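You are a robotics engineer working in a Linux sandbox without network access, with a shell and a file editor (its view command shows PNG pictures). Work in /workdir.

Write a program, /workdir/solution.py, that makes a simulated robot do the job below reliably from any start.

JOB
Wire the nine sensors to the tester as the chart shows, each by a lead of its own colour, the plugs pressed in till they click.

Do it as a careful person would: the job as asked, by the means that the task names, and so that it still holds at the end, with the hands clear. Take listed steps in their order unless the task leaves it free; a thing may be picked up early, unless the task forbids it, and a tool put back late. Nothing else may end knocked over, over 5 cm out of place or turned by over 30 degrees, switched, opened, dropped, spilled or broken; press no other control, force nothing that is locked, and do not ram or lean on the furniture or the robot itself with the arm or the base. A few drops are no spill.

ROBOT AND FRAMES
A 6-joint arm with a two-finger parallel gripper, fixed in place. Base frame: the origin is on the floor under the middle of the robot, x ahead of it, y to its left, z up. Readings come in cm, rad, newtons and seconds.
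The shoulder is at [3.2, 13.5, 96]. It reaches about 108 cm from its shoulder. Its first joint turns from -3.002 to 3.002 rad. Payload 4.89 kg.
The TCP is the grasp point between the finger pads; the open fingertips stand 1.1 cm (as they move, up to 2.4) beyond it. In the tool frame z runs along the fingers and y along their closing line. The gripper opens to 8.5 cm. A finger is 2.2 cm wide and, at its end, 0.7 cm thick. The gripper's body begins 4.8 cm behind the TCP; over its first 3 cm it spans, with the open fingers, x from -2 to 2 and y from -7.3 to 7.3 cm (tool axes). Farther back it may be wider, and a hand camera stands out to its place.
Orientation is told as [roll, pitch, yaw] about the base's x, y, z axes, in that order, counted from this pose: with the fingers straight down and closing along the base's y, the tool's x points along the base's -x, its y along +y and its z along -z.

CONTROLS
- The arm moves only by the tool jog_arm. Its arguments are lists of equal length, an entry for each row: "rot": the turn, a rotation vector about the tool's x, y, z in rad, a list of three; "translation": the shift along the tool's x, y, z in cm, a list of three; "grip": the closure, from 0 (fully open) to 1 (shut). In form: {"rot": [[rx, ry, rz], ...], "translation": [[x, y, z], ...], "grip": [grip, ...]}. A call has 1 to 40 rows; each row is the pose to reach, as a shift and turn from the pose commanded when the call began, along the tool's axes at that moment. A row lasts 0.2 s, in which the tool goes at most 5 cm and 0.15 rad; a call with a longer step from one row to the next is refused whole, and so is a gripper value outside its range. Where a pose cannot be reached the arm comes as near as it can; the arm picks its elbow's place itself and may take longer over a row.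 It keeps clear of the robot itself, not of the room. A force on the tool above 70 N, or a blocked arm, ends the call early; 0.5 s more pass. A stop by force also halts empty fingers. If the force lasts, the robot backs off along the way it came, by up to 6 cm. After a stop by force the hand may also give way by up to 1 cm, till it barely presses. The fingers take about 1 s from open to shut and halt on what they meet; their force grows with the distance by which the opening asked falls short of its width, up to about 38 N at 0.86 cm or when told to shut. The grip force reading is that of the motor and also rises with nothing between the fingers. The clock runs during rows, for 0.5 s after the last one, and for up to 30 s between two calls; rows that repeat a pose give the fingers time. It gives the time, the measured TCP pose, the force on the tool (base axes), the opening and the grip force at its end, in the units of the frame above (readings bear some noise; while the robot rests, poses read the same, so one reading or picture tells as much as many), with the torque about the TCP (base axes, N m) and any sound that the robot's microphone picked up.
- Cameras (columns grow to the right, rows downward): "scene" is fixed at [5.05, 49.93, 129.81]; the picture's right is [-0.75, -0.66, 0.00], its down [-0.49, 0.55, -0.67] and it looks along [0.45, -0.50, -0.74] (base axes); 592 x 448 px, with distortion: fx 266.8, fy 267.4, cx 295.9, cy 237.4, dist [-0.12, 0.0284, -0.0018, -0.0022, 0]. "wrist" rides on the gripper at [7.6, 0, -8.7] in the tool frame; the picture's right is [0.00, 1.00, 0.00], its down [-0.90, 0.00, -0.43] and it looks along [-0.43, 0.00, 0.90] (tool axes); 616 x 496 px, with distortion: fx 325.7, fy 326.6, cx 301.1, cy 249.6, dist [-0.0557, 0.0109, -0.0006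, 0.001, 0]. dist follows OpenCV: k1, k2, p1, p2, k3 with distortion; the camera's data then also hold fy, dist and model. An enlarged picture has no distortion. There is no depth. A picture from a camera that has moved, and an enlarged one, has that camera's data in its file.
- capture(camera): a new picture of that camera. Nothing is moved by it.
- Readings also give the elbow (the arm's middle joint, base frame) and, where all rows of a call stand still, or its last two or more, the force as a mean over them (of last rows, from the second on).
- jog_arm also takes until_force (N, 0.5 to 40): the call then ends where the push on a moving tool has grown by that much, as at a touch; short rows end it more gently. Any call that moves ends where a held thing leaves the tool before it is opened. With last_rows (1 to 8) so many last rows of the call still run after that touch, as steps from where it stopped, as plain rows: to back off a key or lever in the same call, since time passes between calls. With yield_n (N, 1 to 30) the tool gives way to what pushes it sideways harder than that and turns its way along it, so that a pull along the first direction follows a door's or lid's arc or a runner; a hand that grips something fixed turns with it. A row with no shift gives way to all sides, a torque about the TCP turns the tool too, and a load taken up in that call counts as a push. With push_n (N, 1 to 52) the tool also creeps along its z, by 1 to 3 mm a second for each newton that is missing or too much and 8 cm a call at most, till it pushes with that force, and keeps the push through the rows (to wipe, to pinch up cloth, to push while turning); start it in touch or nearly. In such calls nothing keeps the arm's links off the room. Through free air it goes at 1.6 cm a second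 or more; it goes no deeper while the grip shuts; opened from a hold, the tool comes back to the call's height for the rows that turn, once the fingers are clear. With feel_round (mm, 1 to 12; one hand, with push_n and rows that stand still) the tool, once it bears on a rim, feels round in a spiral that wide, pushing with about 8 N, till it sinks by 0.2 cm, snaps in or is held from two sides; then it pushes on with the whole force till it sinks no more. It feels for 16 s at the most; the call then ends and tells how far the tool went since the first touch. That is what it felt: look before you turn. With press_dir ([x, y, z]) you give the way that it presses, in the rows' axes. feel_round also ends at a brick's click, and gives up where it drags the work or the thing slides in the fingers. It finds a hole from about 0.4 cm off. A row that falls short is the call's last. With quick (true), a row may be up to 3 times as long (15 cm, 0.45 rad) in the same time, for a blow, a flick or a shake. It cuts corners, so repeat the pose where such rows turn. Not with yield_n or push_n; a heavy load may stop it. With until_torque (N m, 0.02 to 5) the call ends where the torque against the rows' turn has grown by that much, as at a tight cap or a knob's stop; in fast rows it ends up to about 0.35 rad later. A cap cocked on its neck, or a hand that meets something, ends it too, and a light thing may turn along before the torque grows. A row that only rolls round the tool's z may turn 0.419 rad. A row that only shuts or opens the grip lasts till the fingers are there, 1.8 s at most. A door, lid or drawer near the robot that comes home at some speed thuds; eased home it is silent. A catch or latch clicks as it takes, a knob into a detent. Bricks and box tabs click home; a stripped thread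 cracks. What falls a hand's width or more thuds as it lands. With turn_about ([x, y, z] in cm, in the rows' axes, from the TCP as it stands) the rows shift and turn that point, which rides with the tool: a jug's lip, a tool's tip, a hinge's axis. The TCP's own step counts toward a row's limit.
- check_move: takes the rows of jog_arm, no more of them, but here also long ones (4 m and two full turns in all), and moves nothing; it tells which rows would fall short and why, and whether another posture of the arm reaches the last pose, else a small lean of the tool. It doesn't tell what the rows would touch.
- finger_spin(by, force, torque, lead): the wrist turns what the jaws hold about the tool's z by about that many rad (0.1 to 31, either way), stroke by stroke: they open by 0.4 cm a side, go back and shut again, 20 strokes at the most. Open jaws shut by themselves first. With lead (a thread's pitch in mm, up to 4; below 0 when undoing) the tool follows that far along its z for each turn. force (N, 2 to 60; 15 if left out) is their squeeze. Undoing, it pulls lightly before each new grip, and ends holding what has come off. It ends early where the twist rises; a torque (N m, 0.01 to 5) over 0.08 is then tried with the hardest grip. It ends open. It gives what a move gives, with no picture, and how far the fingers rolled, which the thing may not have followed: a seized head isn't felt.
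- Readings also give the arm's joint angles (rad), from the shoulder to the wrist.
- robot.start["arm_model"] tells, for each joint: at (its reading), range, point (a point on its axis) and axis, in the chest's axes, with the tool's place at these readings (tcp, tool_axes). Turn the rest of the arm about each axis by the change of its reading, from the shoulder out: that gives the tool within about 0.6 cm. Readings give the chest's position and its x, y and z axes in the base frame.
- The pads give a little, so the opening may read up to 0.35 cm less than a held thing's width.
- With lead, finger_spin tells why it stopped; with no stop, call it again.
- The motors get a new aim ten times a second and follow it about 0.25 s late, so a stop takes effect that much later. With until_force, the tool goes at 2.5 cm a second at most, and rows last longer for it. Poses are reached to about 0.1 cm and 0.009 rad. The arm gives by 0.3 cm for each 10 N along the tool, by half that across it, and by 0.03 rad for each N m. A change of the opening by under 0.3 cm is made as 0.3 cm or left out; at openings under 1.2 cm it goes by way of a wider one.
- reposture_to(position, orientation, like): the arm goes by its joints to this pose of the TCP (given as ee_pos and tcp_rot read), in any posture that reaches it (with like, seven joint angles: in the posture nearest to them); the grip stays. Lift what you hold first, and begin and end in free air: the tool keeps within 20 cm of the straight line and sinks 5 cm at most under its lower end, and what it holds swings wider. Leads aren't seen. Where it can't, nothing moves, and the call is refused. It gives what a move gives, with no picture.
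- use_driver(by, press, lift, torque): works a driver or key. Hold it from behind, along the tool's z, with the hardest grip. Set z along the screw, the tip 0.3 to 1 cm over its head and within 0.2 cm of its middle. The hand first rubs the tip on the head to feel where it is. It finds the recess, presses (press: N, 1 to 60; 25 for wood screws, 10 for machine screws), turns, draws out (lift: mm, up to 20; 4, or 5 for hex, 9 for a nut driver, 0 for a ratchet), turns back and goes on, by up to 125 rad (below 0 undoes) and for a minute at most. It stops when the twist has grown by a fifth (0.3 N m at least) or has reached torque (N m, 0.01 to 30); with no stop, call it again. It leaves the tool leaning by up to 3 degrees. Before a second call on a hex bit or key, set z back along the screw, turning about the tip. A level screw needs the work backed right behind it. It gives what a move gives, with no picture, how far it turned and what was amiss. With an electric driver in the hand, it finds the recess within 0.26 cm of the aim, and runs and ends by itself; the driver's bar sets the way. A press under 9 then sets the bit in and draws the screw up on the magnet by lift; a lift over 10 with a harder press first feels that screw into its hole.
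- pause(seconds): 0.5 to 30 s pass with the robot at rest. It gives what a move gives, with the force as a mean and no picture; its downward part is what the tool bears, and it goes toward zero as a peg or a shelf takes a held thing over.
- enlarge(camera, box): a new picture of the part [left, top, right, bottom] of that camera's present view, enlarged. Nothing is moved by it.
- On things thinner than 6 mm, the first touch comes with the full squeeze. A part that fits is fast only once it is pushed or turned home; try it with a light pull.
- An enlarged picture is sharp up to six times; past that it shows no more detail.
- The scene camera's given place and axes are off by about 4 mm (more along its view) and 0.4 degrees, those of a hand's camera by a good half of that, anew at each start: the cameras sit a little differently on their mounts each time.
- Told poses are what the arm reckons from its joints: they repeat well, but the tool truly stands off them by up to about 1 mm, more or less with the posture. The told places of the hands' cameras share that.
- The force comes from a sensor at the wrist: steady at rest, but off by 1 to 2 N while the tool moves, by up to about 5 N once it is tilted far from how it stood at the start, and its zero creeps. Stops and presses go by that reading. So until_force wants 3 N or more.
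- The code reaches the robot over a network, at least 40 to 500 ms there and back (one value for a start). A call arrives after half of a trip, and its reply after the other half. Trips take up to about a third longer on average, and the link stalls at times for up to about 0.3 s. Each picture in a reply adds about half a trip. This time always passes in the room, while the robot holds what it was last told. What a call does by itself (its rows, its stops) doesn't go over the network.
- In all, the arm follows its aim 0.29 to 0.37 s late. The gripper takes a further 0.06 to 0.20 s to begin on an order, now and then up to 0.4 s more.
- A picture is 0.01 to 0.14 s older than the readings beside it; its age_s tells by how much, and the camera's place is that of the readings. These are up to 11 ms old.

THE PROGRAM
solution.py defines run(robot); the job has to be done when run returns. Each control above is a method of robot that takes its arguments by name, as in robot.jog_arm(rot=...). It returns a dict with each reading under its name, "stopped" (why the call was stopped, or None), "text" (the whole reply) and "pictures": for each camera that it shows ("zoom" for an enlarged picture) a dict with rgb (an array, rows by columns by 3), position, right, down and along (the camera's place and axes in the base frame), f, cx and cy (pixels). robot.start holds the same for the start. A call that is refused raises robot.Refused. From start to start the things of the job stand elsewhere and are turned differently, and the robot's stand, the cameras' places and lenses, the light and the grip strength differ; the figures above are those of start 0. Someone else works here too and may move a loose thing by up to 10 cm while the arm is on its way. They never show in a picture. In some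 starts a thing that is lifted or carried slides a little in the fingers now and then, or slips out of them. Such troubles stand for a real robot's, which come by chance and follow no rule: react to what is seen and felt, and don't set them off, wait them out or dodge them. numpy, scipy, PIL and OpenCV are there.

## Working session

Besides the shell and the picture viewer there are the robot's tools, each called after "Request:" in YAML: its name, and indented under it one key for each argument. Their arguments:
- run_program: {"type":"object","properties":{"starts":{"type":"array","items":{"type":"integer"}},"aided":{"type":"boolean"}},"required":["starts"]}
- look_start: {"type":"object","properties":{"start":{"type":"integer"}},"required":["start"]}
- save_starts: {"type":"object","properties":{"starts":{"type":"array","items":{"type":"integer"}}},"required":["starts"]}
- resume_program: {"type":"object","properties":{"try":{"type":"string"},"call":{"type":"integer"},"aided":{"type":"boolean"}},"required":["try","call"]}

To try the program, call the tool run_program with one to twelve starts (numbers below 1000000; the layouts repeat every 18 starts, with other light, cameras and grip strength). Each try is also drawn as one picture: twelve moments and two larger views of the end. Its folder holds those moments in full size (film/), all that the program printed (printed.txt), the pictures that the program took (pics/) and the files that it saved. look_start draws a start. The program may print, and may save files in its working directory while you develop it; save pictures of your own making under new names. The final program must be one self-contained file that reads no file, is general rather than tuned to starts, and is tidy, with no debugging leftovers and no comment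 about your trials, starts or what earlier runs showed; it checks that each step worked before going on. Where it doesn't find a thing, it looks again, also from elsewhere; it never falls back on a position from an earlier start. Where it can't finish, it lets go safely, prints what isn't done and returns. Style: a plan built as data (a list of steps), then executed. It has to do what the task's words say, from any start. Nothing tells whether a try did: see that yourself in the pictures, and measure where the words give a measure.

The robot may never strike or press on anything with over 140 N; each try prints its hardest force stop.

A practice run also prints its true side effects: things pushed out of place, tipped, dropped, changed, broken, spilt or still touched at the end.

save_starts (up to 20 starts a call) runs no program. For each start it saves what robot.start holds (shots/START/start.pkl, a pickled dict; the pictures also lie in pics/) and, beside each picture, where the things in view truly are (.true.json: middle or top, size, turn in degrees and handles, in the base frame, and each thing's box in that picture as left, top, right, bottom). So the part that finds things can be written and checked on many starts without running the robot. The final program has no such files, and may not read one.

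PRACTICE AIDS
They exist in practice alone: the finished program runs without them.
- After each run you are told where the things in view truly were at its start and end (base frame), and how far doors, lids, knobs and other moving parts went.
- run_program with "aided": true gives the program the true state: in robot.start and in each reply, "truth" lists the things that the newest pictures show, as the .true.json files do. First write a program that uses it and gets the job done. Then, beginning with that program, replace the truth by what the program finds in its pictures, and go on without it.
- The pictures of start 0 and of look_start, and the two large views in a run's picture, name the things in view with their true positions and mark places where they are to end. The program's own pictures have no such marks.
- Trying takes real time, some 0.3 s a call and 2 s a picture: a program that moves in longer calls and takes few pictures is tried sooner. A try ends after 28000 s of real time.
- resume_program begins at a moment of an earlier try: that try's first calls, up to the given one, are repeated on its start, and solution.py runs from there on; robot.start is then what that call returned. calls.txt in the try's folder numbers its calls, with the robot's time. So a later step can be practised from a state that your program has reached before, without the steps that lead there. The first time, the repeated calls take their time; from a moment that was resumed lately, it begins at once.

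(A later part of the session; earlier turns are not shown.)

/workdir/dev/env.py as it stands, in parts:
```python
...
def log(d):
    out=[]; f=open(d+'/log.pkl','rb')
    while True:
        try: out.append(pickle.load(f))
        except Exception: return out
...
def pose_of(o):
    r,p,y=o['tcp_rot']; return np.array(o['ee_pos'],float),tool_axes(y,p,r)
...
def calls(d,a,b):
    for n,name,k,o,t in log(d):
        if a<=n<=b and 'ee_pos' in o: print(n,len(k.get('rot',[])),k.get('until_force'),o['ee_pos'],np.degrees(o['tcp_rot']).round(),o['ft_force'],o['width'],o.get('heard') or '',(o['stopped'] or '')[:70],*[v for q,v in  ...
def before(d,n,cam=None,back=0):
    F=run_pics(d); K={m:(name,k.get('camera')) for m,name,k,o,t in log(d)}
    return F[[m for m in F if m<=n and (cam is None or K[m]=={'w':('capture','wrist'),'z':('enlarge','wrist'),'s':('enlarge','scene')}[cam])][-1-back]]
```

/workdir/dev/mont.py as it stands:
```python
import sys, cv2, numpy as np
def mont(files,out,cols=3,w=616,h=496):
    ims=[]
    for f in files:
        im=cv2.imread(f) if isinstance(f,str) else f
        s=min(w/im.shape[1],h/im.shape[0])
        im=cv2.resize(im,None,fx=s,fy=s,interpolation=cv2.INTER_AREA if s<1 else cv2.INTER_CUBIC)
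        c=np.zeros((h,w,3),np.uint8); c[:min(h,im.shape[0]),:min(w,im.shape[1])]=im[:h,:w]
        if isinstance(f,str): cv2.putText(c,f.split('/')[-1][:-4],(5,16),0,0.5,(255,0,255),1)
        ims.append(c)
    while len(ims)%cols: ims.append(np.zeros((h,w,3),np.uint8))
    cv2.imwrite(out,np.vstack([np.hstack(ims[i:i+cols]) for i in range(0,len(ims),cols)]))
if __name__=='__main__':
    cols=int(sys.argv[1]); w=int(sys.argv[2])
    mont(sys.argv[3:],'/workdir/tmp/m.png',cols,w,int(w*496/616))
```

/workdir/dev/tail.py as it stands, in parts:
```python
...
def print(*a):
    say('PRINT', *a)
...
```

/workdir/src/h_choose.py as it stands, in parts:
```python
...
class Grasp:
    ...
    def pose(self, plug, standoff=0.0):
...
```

```bash
cd /workdir && cat dev/env.py dev/log.py dev/say.py dev/tail.py dev/brief.py dev/mock.py
```

```text
import pickle,time,glob,json,sys,os
exec(''.join(open(f).read() for f in sorted(glob.glob('/workdir/src/*.py'))))
np.set_printoptions(precision=2,suppress=True,linewidth=200)
sys.path.insert(0,'/workdir/dev')
from mont import mont
def pic(f):
    p=json.load(open(f[:-4]+'.json')); p['rgb']=cv2.imread(f)[...,::-1].copy(); return p
def log(d):
    out=[]; f=open(d+'/log.pkl','rb')
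    while True:
        try: out.append(pickle.load(f))
        except Exception: return out
def wrists(d,mount=np.zeros(6)):
    P=[pic(f) for f in sorted(glob.glob(d+'/pics/*_wrist.png'))]
    b=white_balance(P[0]['rgb']); return [View(p,mount,b) for p in P[1:]]
def bgr(v): return np.ascontiguousarray(np.clip(v.rgb,0,255).astype(np.uint8)[...,::-1])
def ip(p): return tuple(int(round(x)) for x in p)
def drawplug(im,v,p,col=(255,255,255),k=1):
    C=np.array(list(itertools.product((-1,1),repeat=3)))*HALF_BODY
    q=v.pixel(p.centre+C@p.axes.T)*k+(k-1)/2
    for i in range(8):
        for b in (1,2,4):
            if not i&b: cv2.line(im,ip(q[i]),ip(q[i|b]),col,1,cv2.LINE_AA)
    cv2.line(im,ip(v.pixel(p.centre)*k),ip(v.pixel(p.tip)*k),(255,0,255),1)
say=print
def offline_bench(k):
    V=wrists(f'/workdir/runs/006_start{k}')
    rows,mount=adjust(V,find_rows(V[0]))
    st=pickle.load(open(f'/workdir/shots/{k}/start.pkl','rb'))
    b=Bench(Linkage(st),rows,read_chart(V[4],rows['tester']))
    for v in V[:1]+V[5:]: b.update(v)
    return b,V
def run_pics(d):
    """call number -> picture file"""
    files=sorted(glob.glob(d+'/pics/*.png'),key=lambda f:int(os.path.basename(f).split('_')[0]))[2:]
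    ns=[n for n,name,k,o,t in log(d) if name in('capture','enlarge')]
    return dict(zip(ns,files))
def run_cal(d):
    f=d+'/cal.pkl'
    f='/workdir/tmp/cal_'+os.path.basename(d)+'.pkl'
    if not os.path.exists(f):
        P=[pic(x) for x in list(run_pics(d).values())[:7]]; b=white_balance(pic(d+'/pics/000_wrist.png')['rgb'])
        V=[View(p,np.zeros(6),b) for p in P]
        rows,mount=adjust(V,find_rows(V[0])); pickle.dump(({k:(r.middle,r.yaw) for k,r in rows.items()},mount,b),open(f,'wb'))
    rows,mount,b=pickle.load(open(f,'rb')); return {k:Row(*r) for k,r in rows.items()},mount,b
def pose_of(o):
    r,p,y=o['tcp_rot']; return np.array(o['ee_pos'],float),tool_axes(y,p,r)
def inhand_set(dirs):
    out=[]
    for d in dirs:
        F=run_pics(d); rows,mount,b=run_cal(d)
        for n,name,k,o,t in log(d):
            if 'ee_pos' in o: pose=pose_of(o); w=o['width']; pitch=o['tcp_rot'][1]
            if name=='enlarge' and k['camera']=='wrist' and 1.2<w<1.6:
                c=pose[0]+pose[1]@[-0.5,0,2.3]
                T=[x for x in o['truth'] if 'plug' in x['name'] and np.linalg.norm(x['centre']-c)<1.5]
                if T: out.append(dict(f=F[n],view=View(pic(F[n]),mount,b),pose=pose,colour=T[0]['name'].split()[0],centre=(T[0]['centre']-pose[0])@pose[1],tilt=T[0]['tilt'],pitch=np.degrees(pitch)))
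    return out
def draw_map(b):
    im=np.array([[40,40,40],[0,0,255],[0,255,255],[255,80,0]],np.uint8)[b.paint]; im[(b.top>0)&(b.paint==0)]=(60,110,60)
    for p in b.loose:
        L=b.trace(p); line=np.int32(b.cells(L.cable)[::-1]).T.copy()
        cv2.polylines(im,[line],False,(255,255,255) if L.mate else (255,0,255),1)
        cv2.line(im,ip(b.cells(p.tail)[::-1]),ip(b.cells(p.tip)[::-1]),(0,0,0) if (g:=choose_grasp(b,p)) and g.lean>0.7 else (255,0,255),2)
    return im[::-1,::-1]
def load_bench(d):
    z=pickle.load(open(d+'/bench.pkl','rb'))
    b=Bench(Linkage(log(d)[0][3]),{k:Row(*r) for k,r in z['rows'].items()},Chart(*z['chart']))
    b.paint,b.top,b.loose=z['paint'],z['top'],[Plug(*p) for p in z['loose']]
    return b
def calls(d,a,b):
    for n,name,k,o,t in log(d):
        if a<=n<=b and 'ee_pos' in o: print(n,len(k.get('rot',[])),k.get('until_force'),o['ee_pos'],np.degrees(o['tcp_rot']).round(),o['ft_force'],o['width'],o.get('heard') or '',(o['stopped'] or '')[:70],*[v for q,v in o.items() if 'out of reach' in q])
def before(d,n,cam=None,back=0):
    F=run_pics(d); K={m:(name,k.get('camera')) for m,name,k,o,t in log(d)}
    return F[[m for m in F if m<=n and (cam is None or K[m]=={'w':('capture','wrist'),'z':('enlarge','wrist'),'s':('enlarge','scene')}[cam])][-1-back]]


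import pickle as _pickle, time as _time
np.set_printoptions(precision=2, suppress=True, linewidth=200)
class Logged:
    def __init__(s, robot):
        s.r = robot; s.start = robot.start; s.Refused = robot.Refused; s.n = 0
        s.f = open('log.pkl', 'wb'); s.t0 = _time.time(); s.dump('start', {}, robot.start)
    def dump(s, name, k, o):
        o = dict(o); s.clock = o.get('clock', s.__dict__.get('clock', 0))
        o['pictures'] = {c: {a: (b if a != 'rgb' else None) for a, b in p.items()} for c, p in (o.get('pictures') or {}).items()}
        _pickle.dump((s.n, name, k, o, _time.time() - s.t0), s.f); s.f.flush()
    def __getattr__(s, name):
        def call(**k):
            if _time.time() - s.t0 > 3300 and name == 'jog_arm': raise RuntimeError('dev time limit')
            o = getattr(s.r, name)(**k); s.n += 1; s.dump(name, k, o); return o
        return call
_R = [None]
_J = [None]
def say(*a):
    r = _R[0]
    with open('say.txt', 'a') as f:
        _print('%4d %5.0f %5.0f' % (r.n, r.clock, _time.time() - r.t0), *[round(float(x), 2) if isinstance(x, (float, np.floating)) else x for x in a], file=f)
def snap(point, size=130):
    v = View(_R[0].start['pictures']['scene'])
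    h = np.array([0.5, 0.4]) * size; m = np.clip(v.pixel(point), h + 1, np.array([591, 447]) - h)
    return _R[0].enlarge(camera='scene', box=[int(e) for e in (*(m - h), *(m + h))])
_run = run
_print = print
def print(*a):
    say('PRINT', *a)
def run(robot):
    import traceback
    robot = _R[0] = Logged(robot)
    try:
        _run(robot)
    except Exception:
        say(traceback.format_exc()[-600:])
        robot.capture(camera='wrist')
import sys,re
flat=1
for d in sys.argv[1:]:
    out='== '+d
    for l in open(d+'/say.txt'):
        w=l.split()
        if len(w)<4 or not w[0].isdigit():
            if 'Error' in l or 'line' in l: out+='\n!! '+l.strip()
            continue
        t=w[3]; last=w[:3]
        if t=='WIRE': out+=f"\n[{w[0]}] {w[4]} c{float(w[6]):.0f}{'C'*(w[7]=='True')}:"
        elif t=='flat': flat=float(w[4])
        elif t=='close': close=float(w[4])
        elif t=='pick': out+=f" P{float(w[4]):.0f}"+(f"/c{float(w[5]):.0f}" if float(w[5])>1.5 else '')+(f"/m{flat:.1f},{close:.1f}" if flat<0.75 else '')
        elif t=='MATE':
            v=[float(w[i]) for i in (5,7,9,11,13)]; out+=' M<%d>(%.0f %.0f t%.0f'%(int(w[0]),*v[:3])+(' d%.0f r%.0f'%tuple(v[3:]) if max(map(abs,v[3:]))>12 else '')+')'
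        elif t=='held':
            v=re.findall(r'-?\d+\.\d*',l.split('held')[1]); h=(f'{float(v[3]):.0f}' if len(v)>3 else '-')
            m=re.search(r' h(-?\d+)( y\S+)?$',out)
            if not(m and h!='-' and abs(int(m.group(1))-int(h))<3): out+=' h'+h
        elif t=='yaw': out+=' y%.0f'%float(w[4])+('/%.0f'%float(w[6]) if w[5]=='lane' or float(w[6])>1 else '')
        elif t=='push':
            z=float(re.findall(r'\[([-\d\.e ]+)\]',l)[0].split()[2])
            if '] True' in l: out+='*' if w[4]!='0.3' else ' *'
            else: out+=(' ' if w[4]=='0.3' else '>')+('%.1f'%z).replace('0.','.')
        elif t=='RETREAT': out+=' R'
        elif t=='TROUBLE': out+=f" !<{w[0]}>{'_'.join(w[-4:])}"
        elif t=='fits' and w[4]=='[]': out+=' m-'
        elif t=='DOUBT': out+=' D'+w[4]
        elif t.isupper(): out+=f' <{w[0]}>'+' '.join(w[3:])
    print(out+f'  end {last}')
"""kinematic smoke test: python3 dev/mock.py layout [failure rate] [seed]"""
import os,sys
exec(open('/workdir/dev/env.py').read())
K=int(sys.argv[1]); P=float(sys.argv[2]) if len(sys.argv)>2 else 0; rng=np.random.default_rng(int(sys.argv[3]) if len(sys.argv)>3 else 0)
D=f'/workdir/runs/012_start{K}'
exec(open('/workdir/solution.py').read())
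os.makedirs(f'/workdir/tmp/mock{K}',exist_ok=True); os.chdir(f'/workdir/tmp/mock{K}'); open('say.txt','w')
B=load_bench(D); L0=list(B.loose); paint0=B.paint.copy(); PIC=pic(D+'/pics/000_wrist.png')
class Mock:
    class Refused(Exception): pass
    def __init__(s):
        s.start=log(D)[0][3]; s.start['pictures']={'wrist':PIC,'scene':pic(D+'/pics/000_scene.png')}; s.pose=pose_of(s.start)
    def jog_arm(s,rot,translation,grip,until_force=None,**k):
        p,R=s.pose; assert len(rot)<=40
        poses=[(p+R@t,R@turn(r)) for r,t in zip(rot,translation)]
        for a,b in zip([s.pose]+poses,poses): assert np.linalg.norm(a[0]-b[0])<=5 and np.linalg.norm(turn_between(a[1],b[1]))<=0.15
        c=[B.clearance(q,2.6,fingers=False) for q in poses]
        if min(c)<0.3: q=poses[np.argmin(c)]; say('CLEAR',min(c),B.frame.local(q[0]).round(),np.degrees(B.linkage.angles(q)).round())
        s.pose=poses[-1]
        stop='x' if until_force and rng.random()<P/4 else None
        return dict(ee_pos=s.pose[0],tcp_rot=Rotation.from_matrix(s.pose[1]@TOOL_DOWN).as_euler('xyz'),ft_force=[0,0,0],width=(1.3 if rng.random()>P/8 else 0) if grip[-1]==1 else 8.5*(1-grip[-1]),heard='snap' if until_force==35 and rng.random()>P else None,stopped=stop,text='',clock=0)
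    def capture(s,camera,box=None):
        p,R=s.pose; q=dict(PIC,position=p+R@CAMERA,right=R@[0,1,0],down=R@[-.9,0,-.43],along=R@[-.43,0,.9])
        return dict(pictures={'wrist':q,'zoom':q})
    enlarge=capture
def survey(s): s.bench=B
Job.survey=survey
Bench.update=lambda s,v: P and (setattr(s,'loose',list(L0)))
if len(sys.argv)>2: choose_order=lambda b:[4,2,7,8,1,6,5,0,3]
plug_up_close=lambda v,p: p if rng.random()>P else None
gripped_plug=lambda v,pose,g,r: g if rng.random()>P else None
def plugs_in_space(views,colour,heights,dips,allowed):
    w=sys._getframe(2).f_locals['wire']
    if w.lane is None or rng.random()<P: return []
    a=B.socket(w.ends[0])
    if len(heights)>9: return [level_plug(colour,a-4*B.frame.axes[:,0],unit([-.3,0,-1]))]
    return [level_plug(colour,[*(a+20.5*w.lane)[:2],74.7],turn(-0.35*np.sign(w.lane@B.frame.axes[:,1])*UP)@w.lane)]
_j,_s=joined,stands
joined=lambda *a:(_j(*a),rng.random()>P)[1]
stands=lambda *a:(_s(*a),rng.random()>P*5)[1]
run(Mock())
os.system(f'python3 /workdir/dev/brief.py /workdir/tmp/mock{K}')
```

```bash
cd /workdir && python3 dev/brief.py runs/016_start0 runs/016_start9 runs/016_start10 runs/016_start17; ls runs/016_start9 runs/016_start9/film; nproc; free -g
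```

```text
== runs/016_start0
[18] 2-D c1: P60 h60 -.5* y-105/-124 M<45>(21 -2 t-20) P50 h53 y113 -.6*
[67] 7-C c-1: P55 h54 -.5* y105/124 M<94>(21 -2 t-19 d24 r-0) P60/m0.6,0.9 h58 y-116 -.8*
[116] 8-E c-1: P60 h60 -.6* y105/124 M<143>(21 -2 t-19 d17 r0) P50 P50 P50/m0.7,0.9 h54 y-94/2 -.5*
[169] 5-F c1: P60 h59 -.4>-.6* y-105/-124 M<197>(21 -2 t-20) P50 h52 y99/1 -.7*
[219] 1-B c1: P60 h60 -.6* y-105/-124 M<246>(19 1 t28 d31 r-1) P60/m0.6,0.9 h58 y-118/1 -.6*
[268] 4-A c1: P60 h60 -.7* y-105/-124 M<295>(21 -1 t-20) P50 h54 y-109 -.5*
[317] 3-G c1: P60 h60 -.5* y-90/-124 M<344>(21 -2 t-15) P50 h52 y93 -.4*
[366] 9-H c-1: P15/c5 h15 P60 P60 h70 -.7* y105/124 M<411>(21 -1 t-14) P50 h50 y88/2 -.5*
[435] 6-J c1: P-30/c6 h-30 P60 P60 h60 -.6>-.8>-.8>-.8 h- -.6* y-90/-124 M<488>(21 -0 t-9) P50 h49 y86 -.5* D9 D7 D7 D4 D4 D3 D3 D3 D3 D3 D3 D3 <530>RESEAT ('tester', 3) h58 -.6* <545>RESEAT ('tester', 4) h60 -.5* <560>RESEAT ('tester', 1) h- h- -.3>-.5* <578>PRINT All nine sensors are wired.  end ['578', '1547', '2474']
== runs/016_start9
[18] 2-D c-1C: P60 h60 -.6* y-105/-124 M<45>(3 -0 t-129 d74 r16) !<45>get_at_the_plug M<53>(3 -0 t-128 d74 r-3) !<53>get_at_the_plug <59>UNPLUGGED h56 -.6* y-105/-132 M<79>(3 -0 t-137 d73 r-3) !<79>get_at_the_plug M<87>(-0 -1 t88 d85 r-5) !<87>get_at_the_plug <93>UNPLUGGED h60 -.6* y-105/-116 M<113>(1 0 t163 d21 r35) !<113>get_at_the_plug M<121>(1 1 t161 d16 r31) !<121>get_at_the_plug <127>UNPLUGGED h64 -.6>-.9* y-105/-124 m- <156>UNJOINED [-13.56 30.9 -5.83] <158>UNJOINED [-17.52 31.18 -5.83] m- m- !<166>plug_was_not_found <168>PRINT Wiring 2-D: it did not work in several attempts.
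[178] 7-C c-1: P60 h60 h53 * y105/124 M<204>(16 -3 t-3 d23 r32) P50/m0.6,0.9 h47 y-108 h43 -.5*
[226] 8-E c-1: P60 h60 -.6* y105/124 M<253>(21 -1 t-19 d17 r2) P50/m0.7,0.9 h53 y-116 -.6*
[275] 1-B c1: P60 h60 -.8* y-105/-124 M<302>(20 -1 t-20 d14 r1) P50 P50 h56 y-111/2 -.5*
[326] 4-A c-1: P60/c2 h60 h45 -.1>-1.7 h- -1.3>-1.7 h- -1.3>-1.5 h- -1.2>-1.8 h- -1.3>-1.7 h- -1.3>-1.6 !<375>plug_did_not_click
[394] 4-A c1: P60 h59 -.3* y105/116 M<421>(14 4 t-3) P50/c3 h49 y-101 *
[442] 5-F c-1: P60 h59 -.7>-.9>-1.8 h- -1.1>-1.6 h- -1.0>-1.0>-2.0 h- -1.3>-2.0 h- -1.3>-2.0 h- -1.2>-1.9 !<493>plug_did_not_click
[512] 5-F c1: P60 h59 -.7* y105/116 M<539>(15 -3 t-40) !<539>get_at_the_plug M<547>(15 -3 t-40) !<547>get_at_the_plug <553>UNPLUGGED h57 -.7>-.8>-1.6 h- -1.1>-1.5 h61 !<573>slid_in_the_fingers
[594] 5-F c-1: P60 h59 -.7* y105/124 M<621>(15 -6 t-23) !<621>get_at_the_plug M<629>(15 -6 t-23) !<629>get_at_the_plug <635>UNPLUGGED h62 -.7>-.9>-1.6 h67 !<649>slid_in_the_fingers <662>PRINT Wiring 5-F: it did not work in several attempts.
[670] 3-G c1: P60 h60 -.4>-.8* R y-90/-124 M<699>(21 1 t-13 d16 r-1) P50/m0.7,0.8 h65 y116 -.6*
!! File "solution.py", line 1631, in call
!! if _time.time() - s.t0 > 3300 and name == 'jog_arm': raise RuntimeError('dev time limit')
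!! RuntimeError: dev time limit  end ['719', '1931', '3302']
== runs/016_start10
[18] 7-C c-1: P60 h60 -.7* y105/128 M<45>(21 -2 t15 d32 r-5) P60/m0.7,0.9 h55 y-123 -.6*
[67] 2-D c-1: P60 h60 -.6* y105/124 M<94>(21 -1 t-17 d18 r-3) P50 P50 P60/m0.7,0.9 h52 y128 -.6*
[120] 8-E c-1: P60 h60 -.5* y105/124 M<147>(21 -3 t-41) P50 h49 y116/2 *
[168] 5-F c-1C: P60 h60 -.6* y105/124 M<195>(6 -3 t16 d53 r-2) !<195>get_at_the_plug M<203>(6 -3 t15 d53 r-2) !<203>get_at_the_plug <209>UNPLUGGED h62 -.3* y105/116 M<229>(5 2 t83 d49 r-6) P50/m0.7,0.9 h50 y114 -.5*
[253] 3-G c-1: P60 h59 -.6* y105/124 M<280>(21 -1 t-24) P50/m0.7,0.9 h50 y108 -.5*
[302] 9-H c-1: P60 h60 -.3* y105/124 M<329>(21 -1 t-15) P50 h51 y103/2 -.5*
[351] 6-J c1: P60 h60 -.5* y-90/-124 M<378>(21 -2 t-14) P50 h50 y101 -.5*
[400] 1-B c1: P60 h59 -.8* y-105/-124 M<427>(21 -1 t-19 d13 r-0) P50 P50 h53 y-126/1 -.5*
[451] 4-A c-1: P0/c5 h-0 P55 P60 h66 -.7>-.9>-1.6 h70 -.8>-.9>-1.2>-1.2 h74 !<498>slid_in_the_fingers
[519] 4-A c-1: P60 h59 -.3>-.9>-1.5 h62 -.6>-.9>-1.1>-1.1 h66 !<548>slid_in_the_fingers
[567] 4-A c-1: P60 h61 -.6>-.9>-1.6 h65 !<588>slid_in_the_fingers
[607] 4-A c-1: P60/c2/m0.6,0.9 h65 -.7* y90/124 M<634>(15 -1 t50) P-15/c6/m0.7,0.9 h-16 P45/m0.5,0.5 <651>MISS [-0.05 -0.01 0.02] 0.0 !<651>hold_of_the_plug M<661>(16 1 t57 d-0 r-13) P0/c5/m0.7,0.9 h-0
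!! File "solution.py", line 1631, in call
!! if _time.time() - s.t0 > 3300 and name == 'jog_arm': raise RuntimeError('dev time limit')
!! RuntimeError: dev time limit  end ['672', '2010', '3300']
== runs/016_start17
[18] 8-E c-1: P60 h59 -.6* y105/124 M<45>(21 -2 t11 d29 r-2) P55/m0.6,0.9 h46 y-124 -.5*
[67] 5-F c-1: P60 h59 h63 -.8>-.8>-.8>-.8 h- -.8>-.8>-.8>-.8 h- -.8>-.8>-.8>-.8 h- -1.3>-1.7 h49 -.4>-1.0>-1.0>-1.0 h- -.7>-1.1>-1.1>-1.1 !<126>plug_did_not_click
[145] 5-F c1: P60 h60 * y105/116 M<171>(15 -3 t-18 d-13 r6) !<171>get_at_the_plug M<179>(15 -3 t-18) !<179>get_at_the_plug <185>UNPLUGGED h61 * y-105/-132 M<204>(15 2 t40) P15/c5/m0.7,0.8 P15/c5/m0.7,0.8 h4 P45/m0.7,0.9 P50/m0.6,0.9 h35 P45/m0.6,0.9 P50/m0.6,0.9 h36 !<241>badly_in_the_fingers M<256>(21 2 t4 d-15 r20) P50/m0.6,0.9 h34 P45/m0.7,0.9 P45/m0.6,0.9 h31 P45/m0.6,0.9 P50/m0.5,0.9 h35 !<291>badly_in_the_fingers <304>UNPLUGGED h60 * y105/132 M<323>(15 -3 t-14 d-11 r21) P0/c5/m0.5,0.9 h-14 P45/m0.6,0.6 P45/m0.7,0.9 P50 h38 y114/1 !<350>slid_in_the_fingers M<365>(19 2 t55 d1 r-33) P15/c5/m0.6,0.9 h14 !<380>not_where_it_was <384>PRINT Wiring 5-F: it did not work in several attempts.
[392] 3-G c-1: P60 h60 -.7* y105/128 M<419>(20 -4 t-19) P45 h45 y116 -.5*
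[441] 9-H c-1: P60 h59 -.5* y105/124 M<468>(21 -1 t-17) P50 h52 y118/1 -.5*
[490] 6-J c-1: P60 h60 -.3* y105/124 M<517>(20 -1 t21 d35 r-9) P55/m0.7,0.9 h51 y116 -.9*
[539] 2-D c1: P60 h59 -.6* y-105/-116 M<566>(21 -2 t-27 d14 r0) P50 P50 h55 y-127/2 *
[589] 7-C c-1: P60 h59 -.3>-1.0>-1.0>-1.0 h65 -.7>-.9* y90/128 <625>UNJOINED [-11.67 9.9 -6.06] m- <635>UNJOINED [-11.67 9.88 -6. ] m- m- !<643>plug_was_not_found <651>UNJOINED [-11.67 9.9 -6. ] m- <661>UNJOINED [-11.67 9.9 -6.09] m- m- !<669>plug_was_not_found <675>UNPLUGGED h56 h- -.8>-.9>-.9>-.9 h- -.8>-.9>-.9>-.9 h- -.8>-.9>-.9>-.9 h58 -.2>-.2 h- -.3>-.2 h58 -.1>-.1 !<723>plug_did_not_click
[744] 7-C c1: P60 h59 -.3>-.9
!! File "solution.py", line 1631, in call
!! if _time.time() - s.t0 > 3300 and name == 'jog_arm': raise RuntimeError('dev time limit')
!! RuntimeError: dev time limit  end ['762', '2004', '3313']
runs/016_start9:
calls.txt
film
film.png
log.pkl
pics
printed.txt
say.txt
solution.py

runs/016_start9/film:
00_0s.png
01_51s.png
02_113s.png
03_190s.png
04_281s.png
05_401s.png
06_656s.png
07_920s.png
08_1141s.png
09_1355s.png
10_1683s.png
11_1932s.png
2
               total        used        free      shared  buff/cache   available
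Mem:               3           0           3           0           0           3
Swap:              0           0           0
```

```bash
cd /workdir && cat > tmp/a.py <<'E'
exec(open('dev/env.py').read())
d='runs/016_start10'
calls(d,476,500)
print()
calls(d,530,549)
print()
calls(d,616,626)
fs=[before(d,487,'z'),before(d,492,'z'),before(d,498,'z'),before(d,491,'s'),before(d,497,'s'),before(d,542,'s')]
print(fs)
mont(fs,'tmp/m.png',3,600,480)
E
python3 tmp/a.py; sed -n '/^ 47[0-9]/,/^ 499/p' runs/016_start10/say.txt | head -40
```

```text
477 12 7 [62.69, -14.76, 107.73] [  0.  -0. 119.] [0.4, -0.4, -0.7] 1.41  
478 14 None [56.54, 14.96, 107.74] [ -0.  -0. 105.] [0.6, -0.3, -1.0] 1.41  
480 22 None [65.41, 1.67, 91.39] [ -0.  -0. 105.] [0.2, 0.1, -0.1] 1.41  
482 5 7 [70.44, -3.54, 86.13] [  0. -24.  90.] [0.7, -1.2, 0.3] 1.41  
484 1 10 [70.41, -3.5, 85.49] [  0. -24.  90.] [0.8, -0.9, 0.3] 1.41  
485 8 10 [70.47, -3.39, 84.23] [  0. -24.  90.] [0.6, -1.2, -1.0] 1.41  stopped in row 8: the force on the tool changed by as much as was aske
486 7 35 [70.5, -3.44, 84.05] [ -0. -25.  90.] [-3.8, 0.7, 28.8] 1.41  
487 15 35 [70.5, -3.53, 83.39] [  0. -25.  90.] [-3.6, -0.9, 32.7] 1.41  
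488 5 None [70.4, -3.36, 86.17] [  0. -24.  90.] [0.0, -1.0, -0.7] 1.41  
491 1 10 [70.49, -3.31, 85.0] [  0. -19.  90.] [0.3, -0.9, -0.1] 1.41  
492 9 10 [70.46, -3.23, 83.67] [ -0. -20.  90.] [0.8, -1.2, -0.3] 1.41  stopped in row 9: the force on the tool changed by as much as was aske
493 7 35 [70.5, -3.29, 83.52] [  0. -20.  90.] [-7.6, 4.5, 29.7] 1.41  
494 15 35 [70.5, -3.37, 83.23] [  0. -20.  90.] [-3.3, -1.3, 3.6] 1.41  stopped in row 15: the force on the tool changed by as much as was ask
495 11 35 [70.48, -3.36, 83.23] [  0. -20.  90.] [-2.9, -1.1, 3.4] 1.41  stopped in row 9: the force on the tool changed by as much as was aske
496 3 None [70.63, -3.15, 85.43] [ -0. -20.  90.] [0.3, -1.2, -0.6] 1.41  
500 13 7 [59.44, -1.4, 121.53] [-1.  0. 90.] [0.8, -0.3, -0.5] 1.41  

530 21 None [66.99, 2.43, 91.47] [  0.   0. 105.] [0.2, -0.3, -0.2] 1.41  
532 6 7 [70.43, -3.82, 86.02] [  0. -32.  90.] [0.3, -1.1, 0.1] 1.41  
534 1 10 [70.45, -3.81, 85.29] [  0. -32.  90.] [0.8, -1.4, 0.2] 1.41  
535 8 10 [70.49, -3.88, 84.49] [  0. -32.  90.] [0.7, -0.5, 1.1] 1.41  stopped in row 7: the force on the tool changed by as much as was aske
536 9 35 [70.49, -3.95, 83.88] [ -1. -33.  90.] [-2.6, 3.1, 30.6] 1.41  
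537 15 35 [70.5, -4.13, 83.28] [ -0. -32.  90.] [-4.6, 1.0, 35.1] 1.41  
538 5 None [70.39, -3.98, 85.98] [ -0. -32.  90.] [0.5, -1.1, -0.7] 1.41  
541 1 10 [70.44, -3.93, 84.79] [  0. -28.  90.] [1.0, -1.1, 0.4] 1.41  
542 8 10 [70.51, -3.88, 83.71] [  0. -28.  90.] [0.4, 1.5, -3.9] 1.41  stopped in row 8: the force on the tool changed by as much as was aske
543 8 35 [70.49, -4.01, 83.38] [ -0. -30.  90.] [-6.4, 5.5, 28.4] 1.41  
544 15 35 [70.49, -4.04, 83.16] [ -0. -28.  90.] [0.9, -1.0, -4.4] 1.41  stopped in row 15: the force on the tool changed by as much as was ask
545 11 35 [70.51, -4.04, 83.14] [  0. -28.  90.] [0.0, 0.0, -0.1] 1.41  stopped in row 9: the force on the tool changed by as much as was aske
546 3 None [70.53, -3.92, 85.46] [ -0. -28.  90.] [0.8, -0.7, -0.6] 1.41  

616 14 None [56.45, 14.98, 107.91] [  0.  -0. 105.] [0.8, -0.4, -0.1] 1.41  
618 22 None [65.46, 1.67, 91.66] [ -0.   0. 105.] [0.4, 0.0, -0.2] 1.41  
620 5 7 [70.54, -3.55, 86.27] [ -0. -25.  90.] [0.7, -1.2, 0.3] 1.41  
622 1 10 [70.48, -3.59, 85.64] [  0. -26.  90.] [0.7, -1.1, -0.2] 1.41  
623 8 10 [70.47, -3.52, 84.43] [ -0. -26.  90.] [1.0, -1.5, -1.3] 1.41  stopped in row 8: the force on the tool changed by as much as was aske
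624 8 35 [70.52, -3.57, 84.1] [  0. -27.  90.] [-0.8, 1.0, 28.6] 1.41 snap 
625 2 None [70.51, -3.53, 84.25] [ -0. -26.  90.] [2.9, -0.4, 3.0] 1.41  
626 1 None [70.36, -3.49, 84.17] [  0. -26.  90.] [0.3, -1.0, -0.5] 2.61  
['runs/016_start10/pics/537_zoom.png', 'runs/016_start10/pics/544_zoom.png', 'runs/016_start10/pics/553_zoom.png', 'runs/016_start10/pics/543_zoom.png', 'runs/016_start10/pics/552_zoom.png', 'runs/016_start10/pics/595_zoom.png']
 470  1414  2132   flat 0.99
 470  1414  2132   close 0.99
 470  1414  2132 pick 55.0 0.7 0.78 [-11.68  -9.06  -5.89] [ 0.49 -0.87 -0.01]
 472  1417  2134   flat 0.91
 472  1417  2134   close 0.91
 472  1417  2134 pick 60.0 0.49 0.03 [-11.68  -9.09  -5.89] [ 0.48 -0.87 -0.01]
 476  1423  2142   held (array([-0.53,  0.01,  2.42]), 66.0) 0.97
 481  1447  2192   held (array([-0.57, -0.01,  2.42]), 65.7) 0.97
 483  1453  2212   held (array([-0.52,  0.01,  2.39]), 65.7) 0.91
 485  1458  2233   push 0.3 [ 0.03  0.06 -0.72] [ 0.6 -1.2 -1. ] False
 486  1461  2244   push 1.2 [ 0.11  0.04 -0.89] [-3.8  0.7 28.8] False
 487  1465  2268   push 2.0 [ 0.08 -0.06 -1.56] [-3.6 -0.9 32.7] False
 490  1467  2286   held (array([-0.76,  0.04,  1.8 ]), 70.3) 0.95
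 492  1474  2305   push 0.3 [-0.03  0.08 -0.76] [ 0.8 -1.2 -0.3] False
 493  1476  2317   push 1.2 [-0.02  0.06 -0.9 ] [-7.6  4.5 29.7] False
 494  1480  2341   push 2.0 [-0.03 -0.06 -1.2 ] [-3.3 -1.3  3.6] False
 495  1483  2358   push 2.5 [-0.03 -0.06 -1.2 ] [-2.9 -1.1  3.4] False
 498  1484  2371   held (array([-0.89,  0.04,  1.42]), 73.7) 0.94
 498  1484  2371 TROUBLE the plug has slid in the fingers
 519  1563  2492 WIRE 4-A curl -1.0 False
 522  1573  2501   flat 0.96
 522  1573  2501   close 0.96
 522  1573  2501 pick 60.0 0.0 0.07 [-12.62   8.73  -5.89] [ 0.36  0.93 -0.  ]
 526  1580  2515   held (array([-0.63,  0.04,  2.49]), 58.7) 0.99
 531  1608  2572   held (array([-0.65,  0.04,  2.51]), 58.4) 0.98
 533  1614  2587   held (array([-0.66,  0.  ,  2.54]), 58.3) 0.96
 535  1618  2603   push 0.3 [ 0.03 -0.01 -0.32] [ 0.7 -0.5  1.1] False
 536  1621  2616   push 1.2 [ 0.07 -0.   -0.89] [-2.6  3.1 30.6] False
 537  1625  2634   push 2.0 [ 0.07 -0.21 -1.5 ] [-4.6  1.  35.1] False
 540  1627  2650   held (array([-1.14,  0.03,  2.08]), 61.8) 0.94
 542  1634  2665   push 0.3 [ 0.01  0.07 -0.58] [ 0.4  1.5 -3.9] False
 543  1636  2678   push 1.2 [ 0.04  0.04 -0.86] [-6.4  5.5 28.4] False
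 544  1640  2703   push 2.0 [ 0.03 -0.06 -1.12] [ 0.9 -1.  -4.4] False
 545  1643  2720   push 2.5 [ 0.03 -0.07 -1.14] [ 0.   0.  -0.1] False
 548  1645  2733   held (array([-1.27,  0.05,  1.81]), 66.2) 0.93
 548  1645  2733 TROUBLE the plug has slid in the fingers
 567  1718  2840 WIRE 4-A curl -1.0 False
 570  1727  2846   flat 1.0
 570  1727  2846   close 1.0
 570  1727  2846 pick 60.0 0.0 0.03 [-12.49   6.44  -5.89] [ 0.56 -0.83 -0.01]
```

View /workdir/tmp/m.png

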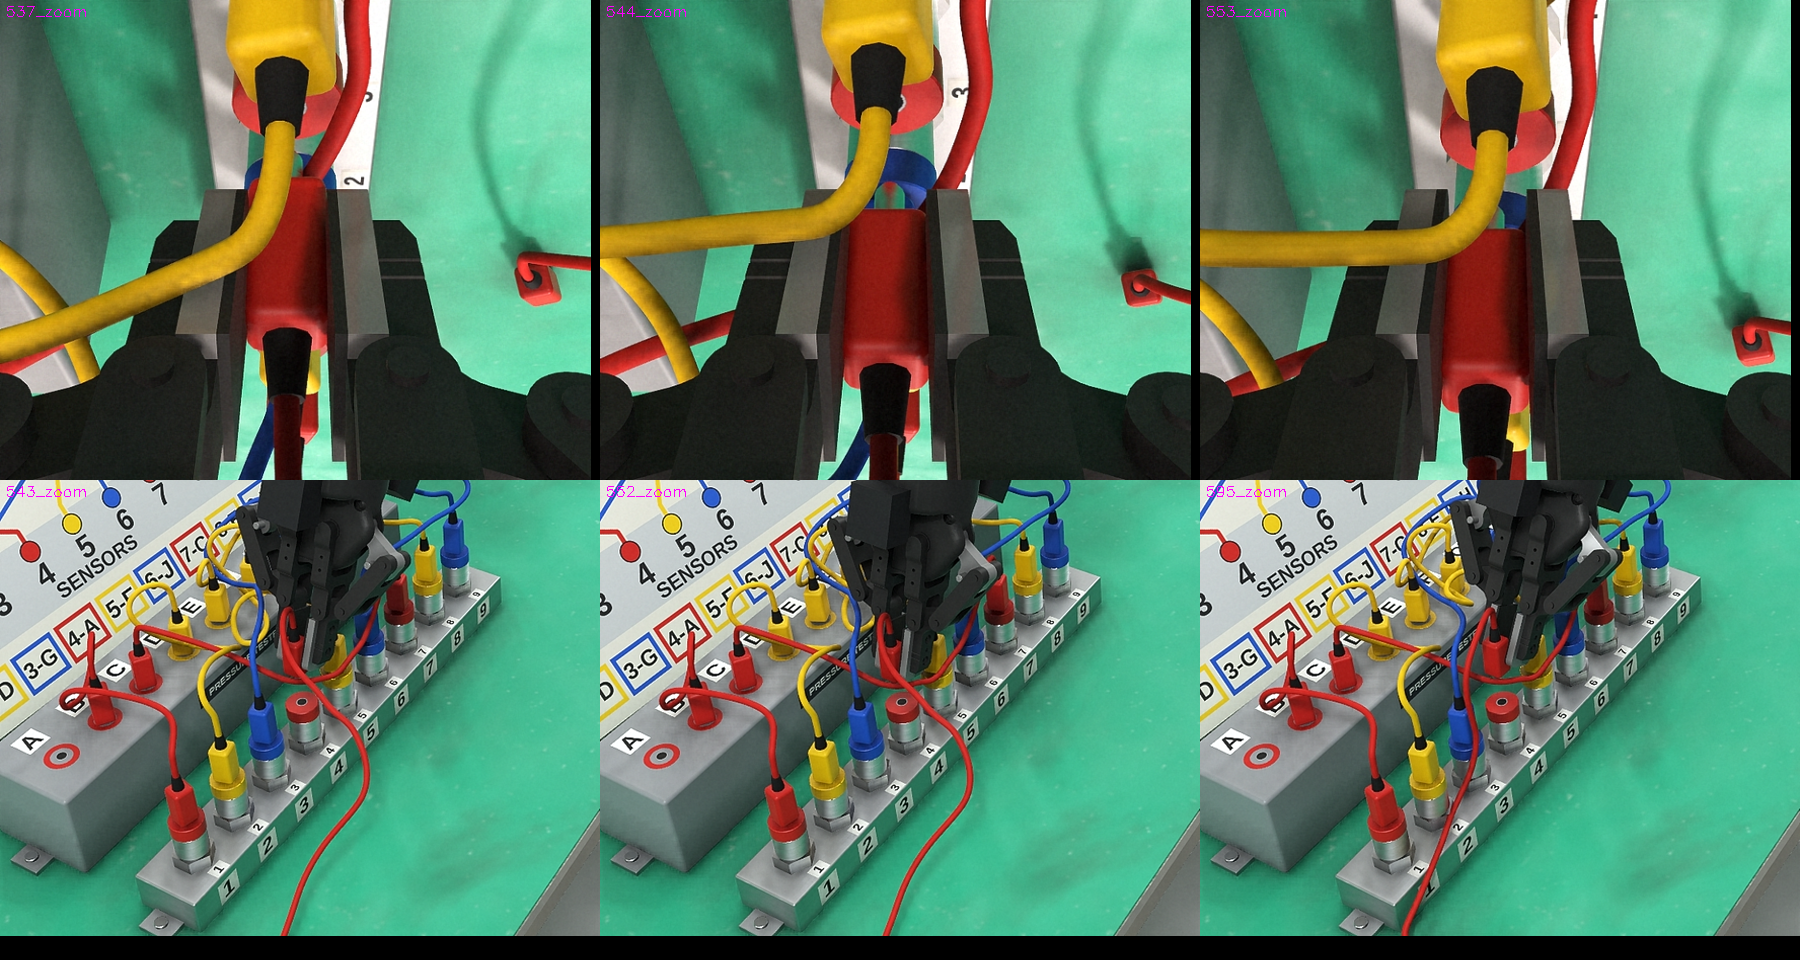

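```bash
cd /workdir && cat > tmp/a.py <<'E'
exec(open('dev/env.py').read())
for d in ['runs/016_start0','runs/016_start9','runs/016_start10','runs/016_start17','runs/013_start11']:
    print(d)
    out=[]
    for n,name,k,o,t in log(d):
        if k.get('until_force')==35: out.append(f"{n}:({o['ft_force'][0]:.0f},{o['ft_force'][1]:.0f},{o['ft_force'][2]:.0f}){'*' if o.get('heard') else ''}{'s' if o['stopped'] else ''}"); ff=o['finger_force']
    print(ff,' '.join(out))
E
python3 tmp/a.py
```

```text
runs/016_start0
37.9 35:(-6,-0,21)* 59:(0,0,22)* 84:(-7,3,26)* 108:(-4,-4,18)* 133:(-3,-0,24)* 161:(-4,-3,16)* 186:(-4,1,28) 187:(-0,-0,1)*s 211:(-1,3,23)* 236:(-4,-4,22)* 260:(-1,0,20)* 285:(-4,-4,22)* 309:(-1,-4,22)* 334:(-13,-5,19)* 358:(3,-1,20)* 401:(-6,5,24)* 425:(-4,1,25)* 470:(-2,-2,26) 471:(2,-2,2)s 472:(-2,0,2)s 478:(7,-4,16)* 502:(-7,2,23)* 540:(-4,-5,21)* 555:(-3,-4,20)* 570:(-2,-2,26) 571:(-1,3,31)*
runs/016_start9
27.6 35:(-10,-3,19)* 69:(-5,-4,22)* 103:(-6,0,24)* 137:(-8,-1,27) 138:(-2,-1,4)*s 218:(-4,-4,24)* 243:(-3,2,23)* 267:(-1,1,22)* 292:(-4,-3,22)* 318:(-7,-2,21)* 343:(2,-7,13) 349:(-1,-4,12) 355:(-1,-5,17) 361:(-1,-2,10) 367:(3,-4,14) 373:(-1,-5,14) 411:(-4,3,26)* 459:(-4,-2,28) 460:(-4,-5,27) 466:(-1,-5,13) 472:(-4,2,25) 473:(0,-7,21) 479:(0,-2,5) 485:(0,-2,6) 491:(0,-1,6) 529:(-5,-1,26)* 563:(-4,-2,31) 564:(-4,-5,31) 570:(0,-4,16) 611:(-1,4,25)* 645:(-3,3,29) 646:(-1,-1,31) 687:(-3,2,30) 688:(-0,-2,4)*s 713:(-5,7,20)*
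runs/016_start10
28.4 35:(-9,3,26)* 59:(-5,-3,24)* 84:(-5,-1,26)* 112:(0,2,28)* 137:(-5,2,28)* 185:(-4,-0,29)* 219:(-4,3,27)* 243:(3,-2,26)* 270:(-4,5,27)* 294:(-2,1,25)* 319:(-4,2,25)* 343:(3,5,18)* 368:(-2,2,24)* 392:(3,2,26)* 417:(-5,-1,20)* 443:(-6,-2,27)* 486:(-4,1,29) 487:(-4,-1,33) 493:(-8,4,30) 494:(-3,-1,4)s 495:(-3,-1,3)s 536:(-3,3,31) 537:(-5,1,35) 543:(-6,6,28) 544:(1,-1,-4)s 545:(0,0,-0)s 584:(-2,3,29) 585:(-3,-1,31) 624:(-1,1,29)*
runs/016_start17
43.3 35:(-6,6,22)* 59:(1,2,26)* 84:(-7,0,34) 85:(1,-0,3)s 86:(2,-1,3)s 92:(-5,2,31) 93:(-0,-1,3)s 94:(1,-0,2)s 100:(-7,0,32) 101:(0,-2,2)s 102:(1,-0,2)s 108:(-0,-5,12) 114:(1,2,29) 115:(2,-1,2)s 116:(-2,-0,3)s 122:(-6,-3,28) 123:(-2,-5,4)s 124:(-3,0,4)s 409:(-6,5,25)* 433:(-1,4,23)* 458:(-2,7,22)* 482:(-3,5,22)* 507:(-4,3,28)* 531:(-2,4,21)* 556:(-8,-3,25)* 606:(-0,7,30) 607:(2,2,3)s 608:(3,4,3)s 614:(-5,2,28) 615:(2,2,3)*s 685:(-3,6,33) 686:(1,2,3)s 687:(2,1,4)s 693:(-6,2,26) 694:(-2,0,3)s 695:(-4,-1,3)s 701:(1,-4,24) 702:(-1,0,3)s 703:(1,-2,3)s 709:(2,0,3)s 715:(2,1,2)s 721:(1,-1,3)s 762:(-4,4,30)
runs/013_start11
33.0 36:(-3,-0,19)* 105:(-1,-5,20)* 131:(3,2,22)* 157:(-1,1,22)* 226:(1,2,22)* 295:(-0,0,19)* 326:(-2,-2,10) 327:(-8,-5,20) 328:(-9,-6,23) 334:(-0,-1,1) 335:(-4,-1,15) 336:(-6,-2,23) 342:(0,-1,1) 343:(-0,-2,15) 344:(-3,-3,22) 350:(0,-1,-1) 351:(-4,-1,12) 352:(-6,-1,20) 358:(-1,-2,-1) 359:(-4,-2,12) 360:(-6,-2,21) 366:(0,-1,-1) 367:(-3,-2,12) 368:(-5,-2,21) 374:(0,-1,-1) 375:(-3,-1,12) 376:(-6,-1,19) 382:(-1,-2,1) 383:(-4,-2,14) 384:(-6,-2,22) 413:(-5,-2,18)* 439:(-4,-2,22)* 465:(0,-3,20)* 491:(1,-2,19)* 560:(-3,-6,20)* 627:(1,2,22)* 696:(4,-3,19)*
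```

```bash
cd /workdir && cat > tmp/a.py <<'E'
exec(open('dev/env.py').read())
def show(d,a,b):
    print(d)
    for n,name,k,o,t in log(d):
        if 'ee_pos' in o: pose=pose_of(o)
        if a<=n<=b:
            c=pose[0]+pose[1]@[-0.5,0,2.3]
            T=[x for x in o.get('truth') or [] if 'plug' in x['name'] and np.linalg.norm(x['centre']-c)<2]
            print(n,name[:4],k.get('until_force'),o.get('ft_force'),o.get('moment'),o.get('heard') or '',[(x['centre'],x['tilt'],((x['centre']-pose[0])@pose[1]).round(2)) for x in T])
L=log('runs/016_start10')
print([x for x in L[486][3]['truth']][:40:4])
show('runs/016_start10',483,490)
show('runs/016_start10',621,627)
show('runs/016_start17',79,95)
E
python3 tmp/a.py
```

```text
[{'name': 'red lead', 'centre': [72.7, -4.1, 83.3], 'corners': [[81.0, 1.9, 84.6], [79.6, 1.9, 86.3], [70.1, -12.7, 85.7], [70.5, -13.9, 84.2]], 'top_z': 86.3}, {'name': 'yellow plug', 'centre': [70.5, 6.0, 82.0], 'size': [1.4, 1.4, 4.8], 'yaw': -75.0, 'tilt': 1, 'foot_top_z': [79.7, 84.4]}, {'name': 'blue plug', 'centre': [70.5, 1.9, 82.1], 'size': [1.4, 1.4, 4.8], 'yaw': 105.0, 'tilt': 2, 'foot_top_z': [79.7, 84.5]}, {'name': 'yellow lead', 'centre': [77.7, -6.8, 84.2], 'corners': [[82.7, -7.8, 85.8], [70.5, -6.1, 84.2], [70.5, -6.1, 84.2], [80.8, -10.2, 86.5]], 'top_z': 87.3}]
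runs/016_start10
483 enla None None None  []
484 jog_ 10 [0.8, -0.9, 0.3] [0.06, 0.05, 0.03]  []
485 jog_ 10 [0.6, -1.2, -1.0] [0.06, 0.09, 0.04]  []
486 jog_ 35 [-3.8, 0.7, 28.8] [0.54, 0.27, 0.09]  []
487 jog_ 35 [-3.6, -0.9, 32.7] [0.42, 0.38, 0.15]  []
488 jog_ None [0.0, -1.0, -0.7] [0.1, 0.02, -0.02]  []
489 enla None None None  []
490 enla None None None  []
runs/016_start10
621 enla None None None  []
622 jog_ 10 [0.7, -1.1, -0.2] [0.1, 0.08, 0.03]  []
623 jog_ 10 [1.0, -1.5, -1.3] [0.13, 0.06, 0.04]  []
624 jog_ 35 [-0.8, 1.0, 28.6] [0.6, 0.26, 0.06] snap []
625 jog_ None [2.9, -0.4, 3.0] [0.13, 0.07, 0.02]  []
626 jog_ None [0.3, -1.0, -0.5] [0.11, 0.02, 0.03]  []
627 jog_ 6 [0.3, -0.5, -0.5] [0.04, 0.05, -0.02]  []
runs/016_start17
79 enla None None None  [([65.3, 8.1, 89.0], 30, array([-0.51,  0.01,  2.47]))]
80 jog_ 7 [0.9, -0.6, -0.2] [0.13, 0.1, 0.06]  [([70.5, 4.0, 84.3], 0, array([-0.54, -0.05,  2.48]))]
81 enla None None None  [([70.5, 4.0, 84.3], 0, array([-0.54, -0.05,  2.48]))]
82 jog_ 10 [0.3, 0.0, -0.5] [0.08, 0.06, 0.04]  [([70.7, 3.1, 84.2], 4, array([-0.56, -0.  ,  2.49]))]
83 jog_ 10 [0.8, 0.1, 0.4] [0.05, 0.05, 0.05]  [([70.7, 3.1, 83.0], 4, array([-0.58, -0.  ,  2.42]))]
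84 jog_ 35 [-6.8, 0.0, 33.6] [0.56, 0.47, 0.12]  [([70.9, 3.1, 83.0], 3, array([-0.55, -0.05,  2.39]))]
85 jog_ 35 [0.8, -0.2, 2.6] [0.17, 0.01, 0.02]  [([70.9, 3.1, 83.0], 3, array([-0.58, -0.01,  2.4 ]))]
86 jog_ 35 [2.1, -1.0, 2.7] [0.2, 0.04, 0.03]  [([70.8, 3.1, 83.0], 4, array([-0.51, -0.  ,  2.38]))]
87 jog_ None [0.4, -0.4, -0.9] [0.14, 0.06, 0.03]  [([70.7, 3.2, 84.9], 4, array([-0.56, -0.05,  2.39]))]
88 enla None None None  [([70.7, 3.2, 84.9], 4, array([-0.56, -0.05,  2.39]))]
89 enla None None None  [([70.7, 3.2, 84.9], 4, array([-0.56, -0.05,  2.39]))]
90 jog_ 10 [0.4, -0.5, -0.5] [0.13, 0.05, 0.04]  [([70.6, 3.1, 84.1], 4, array([-0.5 ,  0.01,  2.47]))]
91 jog_ 10 [0.9, -0.6, 0.7] [0.1, 0.06, 0.04]  [([70.7, 3.1, 83.0], 4, array([-0.58,  0.02,  2.43]))]
92 jog_ 35 [-5.4, 1.7, 30.9] [0.68, 0.42, 0.1]  [([70.9, 3.1, 83.0], 3, array([-0.57, -0.06,  2.41]))]
93 jog_ 35 [-0.3, -0.6, 3.1] [0.1, 0.05, 0.01]  [([70.9, 3.0, 83.0], 3, array([-0.53,  0.01,  2.38]))]
94 jog_ 35 [1.2, -0.1, 2.3] [0.19, -0.02, -0.01]  [([70.9, 3.1, 83.0], 4, array([-0.57, -0.08,  2.4 ]))]
95 jog_ None [0.4, -0.3, -0.9] [0.12, 0.05, 0.03]  [([70.9, 3.1, 84.9], 4, array([-0.49, -0.04,  2.44]))]
```

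```bash
cd /workdir && cat > tmp/a.py <<'E'
exec(open('dev/env.py').read())
d='runs/016_start17'; e='runs/016_start9'
fs=[before(d,79,'z'),before(d,81,'z'),before(d,603,'z'),before(d,682,'z'),before(e,338,'z'),before(e,340,'z'),before(e,346,'z'),before(e,352,'z'),before(e,463,'z'),before('runs/016_start0',467,'z'),before('runs/016_start0',475,'z'),before('runs/016_start0',567,'z')]
mont(fs,'tmp/m.png',4,480,384)
E
python3 tmp/a.py; grep -E '^ *(74|79|81|596|601|603|611|680|682) .*held' runs/016_start17/say.txt;  grep -E '^ *(185|190|192|333|338|340|346) .*held' runs/016_start9/say.txt; grep -E '^ *(46.|47.|56.) .*held' runs/016_start0/say.txt
```

```text
  74   199   252   held (array([-0.52,  0.  ,  2.47]), 59.0) 0.99
  79   221   288   held (array([-0.53, -0.02,  2.44]), 58.9) 0.99
  81   226   302   held (array([-0.99, -0.03,  3.41]), 63.1) 0.86
 596  1603  2403   held (array([-0.57,  0.  ,  2.47]), 59.3) 0.99
 601  1628  2461   held (array([-0.58, -0.01,  2.5 ]), 59.0) 0.99
 603  1633  2479   held (array([-0.55, -0.03,  2.54]), 59.2) 0.86
 611  1648  2551   held (array([-0.64, -0.02,  2.43]), 65.0) 0.86
 680  1797  2777   held (array([-0.74, -0.01,  2.32]), 56.4) 0.98
 682  1802  2794   held None 0.85
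 185   440   545   held (array([-0.52,  0.09,  2.43]), 59.7) 0.99
 190   462   580   held (array([-0.51,  0.06,  2.51]), 52.9) 0.99
 192   468   591   held (array([-0.49,  0.04,  2.49]), 52.7) 0.98
 333   850  1109   held (array([-0.65,  0.06,  2.43]), 59.6) 1.0
 338   881  1170   held (array([-0.65,  0.08,  2.48]), 59.1) 0.99
 340   887  1187   held (array([-0.56,  0.07,  2.23]), 45.3) 0.88
 346   897  1221   held None 0.85
  56   151   194   held (array([-0.24,  0.04,  2.5 ]), 53.0) 0.98
 460  1265  1802   held (array([-0.54,  0.  ,  2.4 ]), 59.7) 0.99
 465  1287  1846   held (array([-0.57,  0.06,  2.42]), 59.2) 0.98
 467  1293  1875   held (array([-0.53,  0.09,  2.41]), 59.2) 0.85
 475  1308  1970   held None 0.85
 565  1514  2379   held None 0.85
 567  1518  2405   held None 0.85
```

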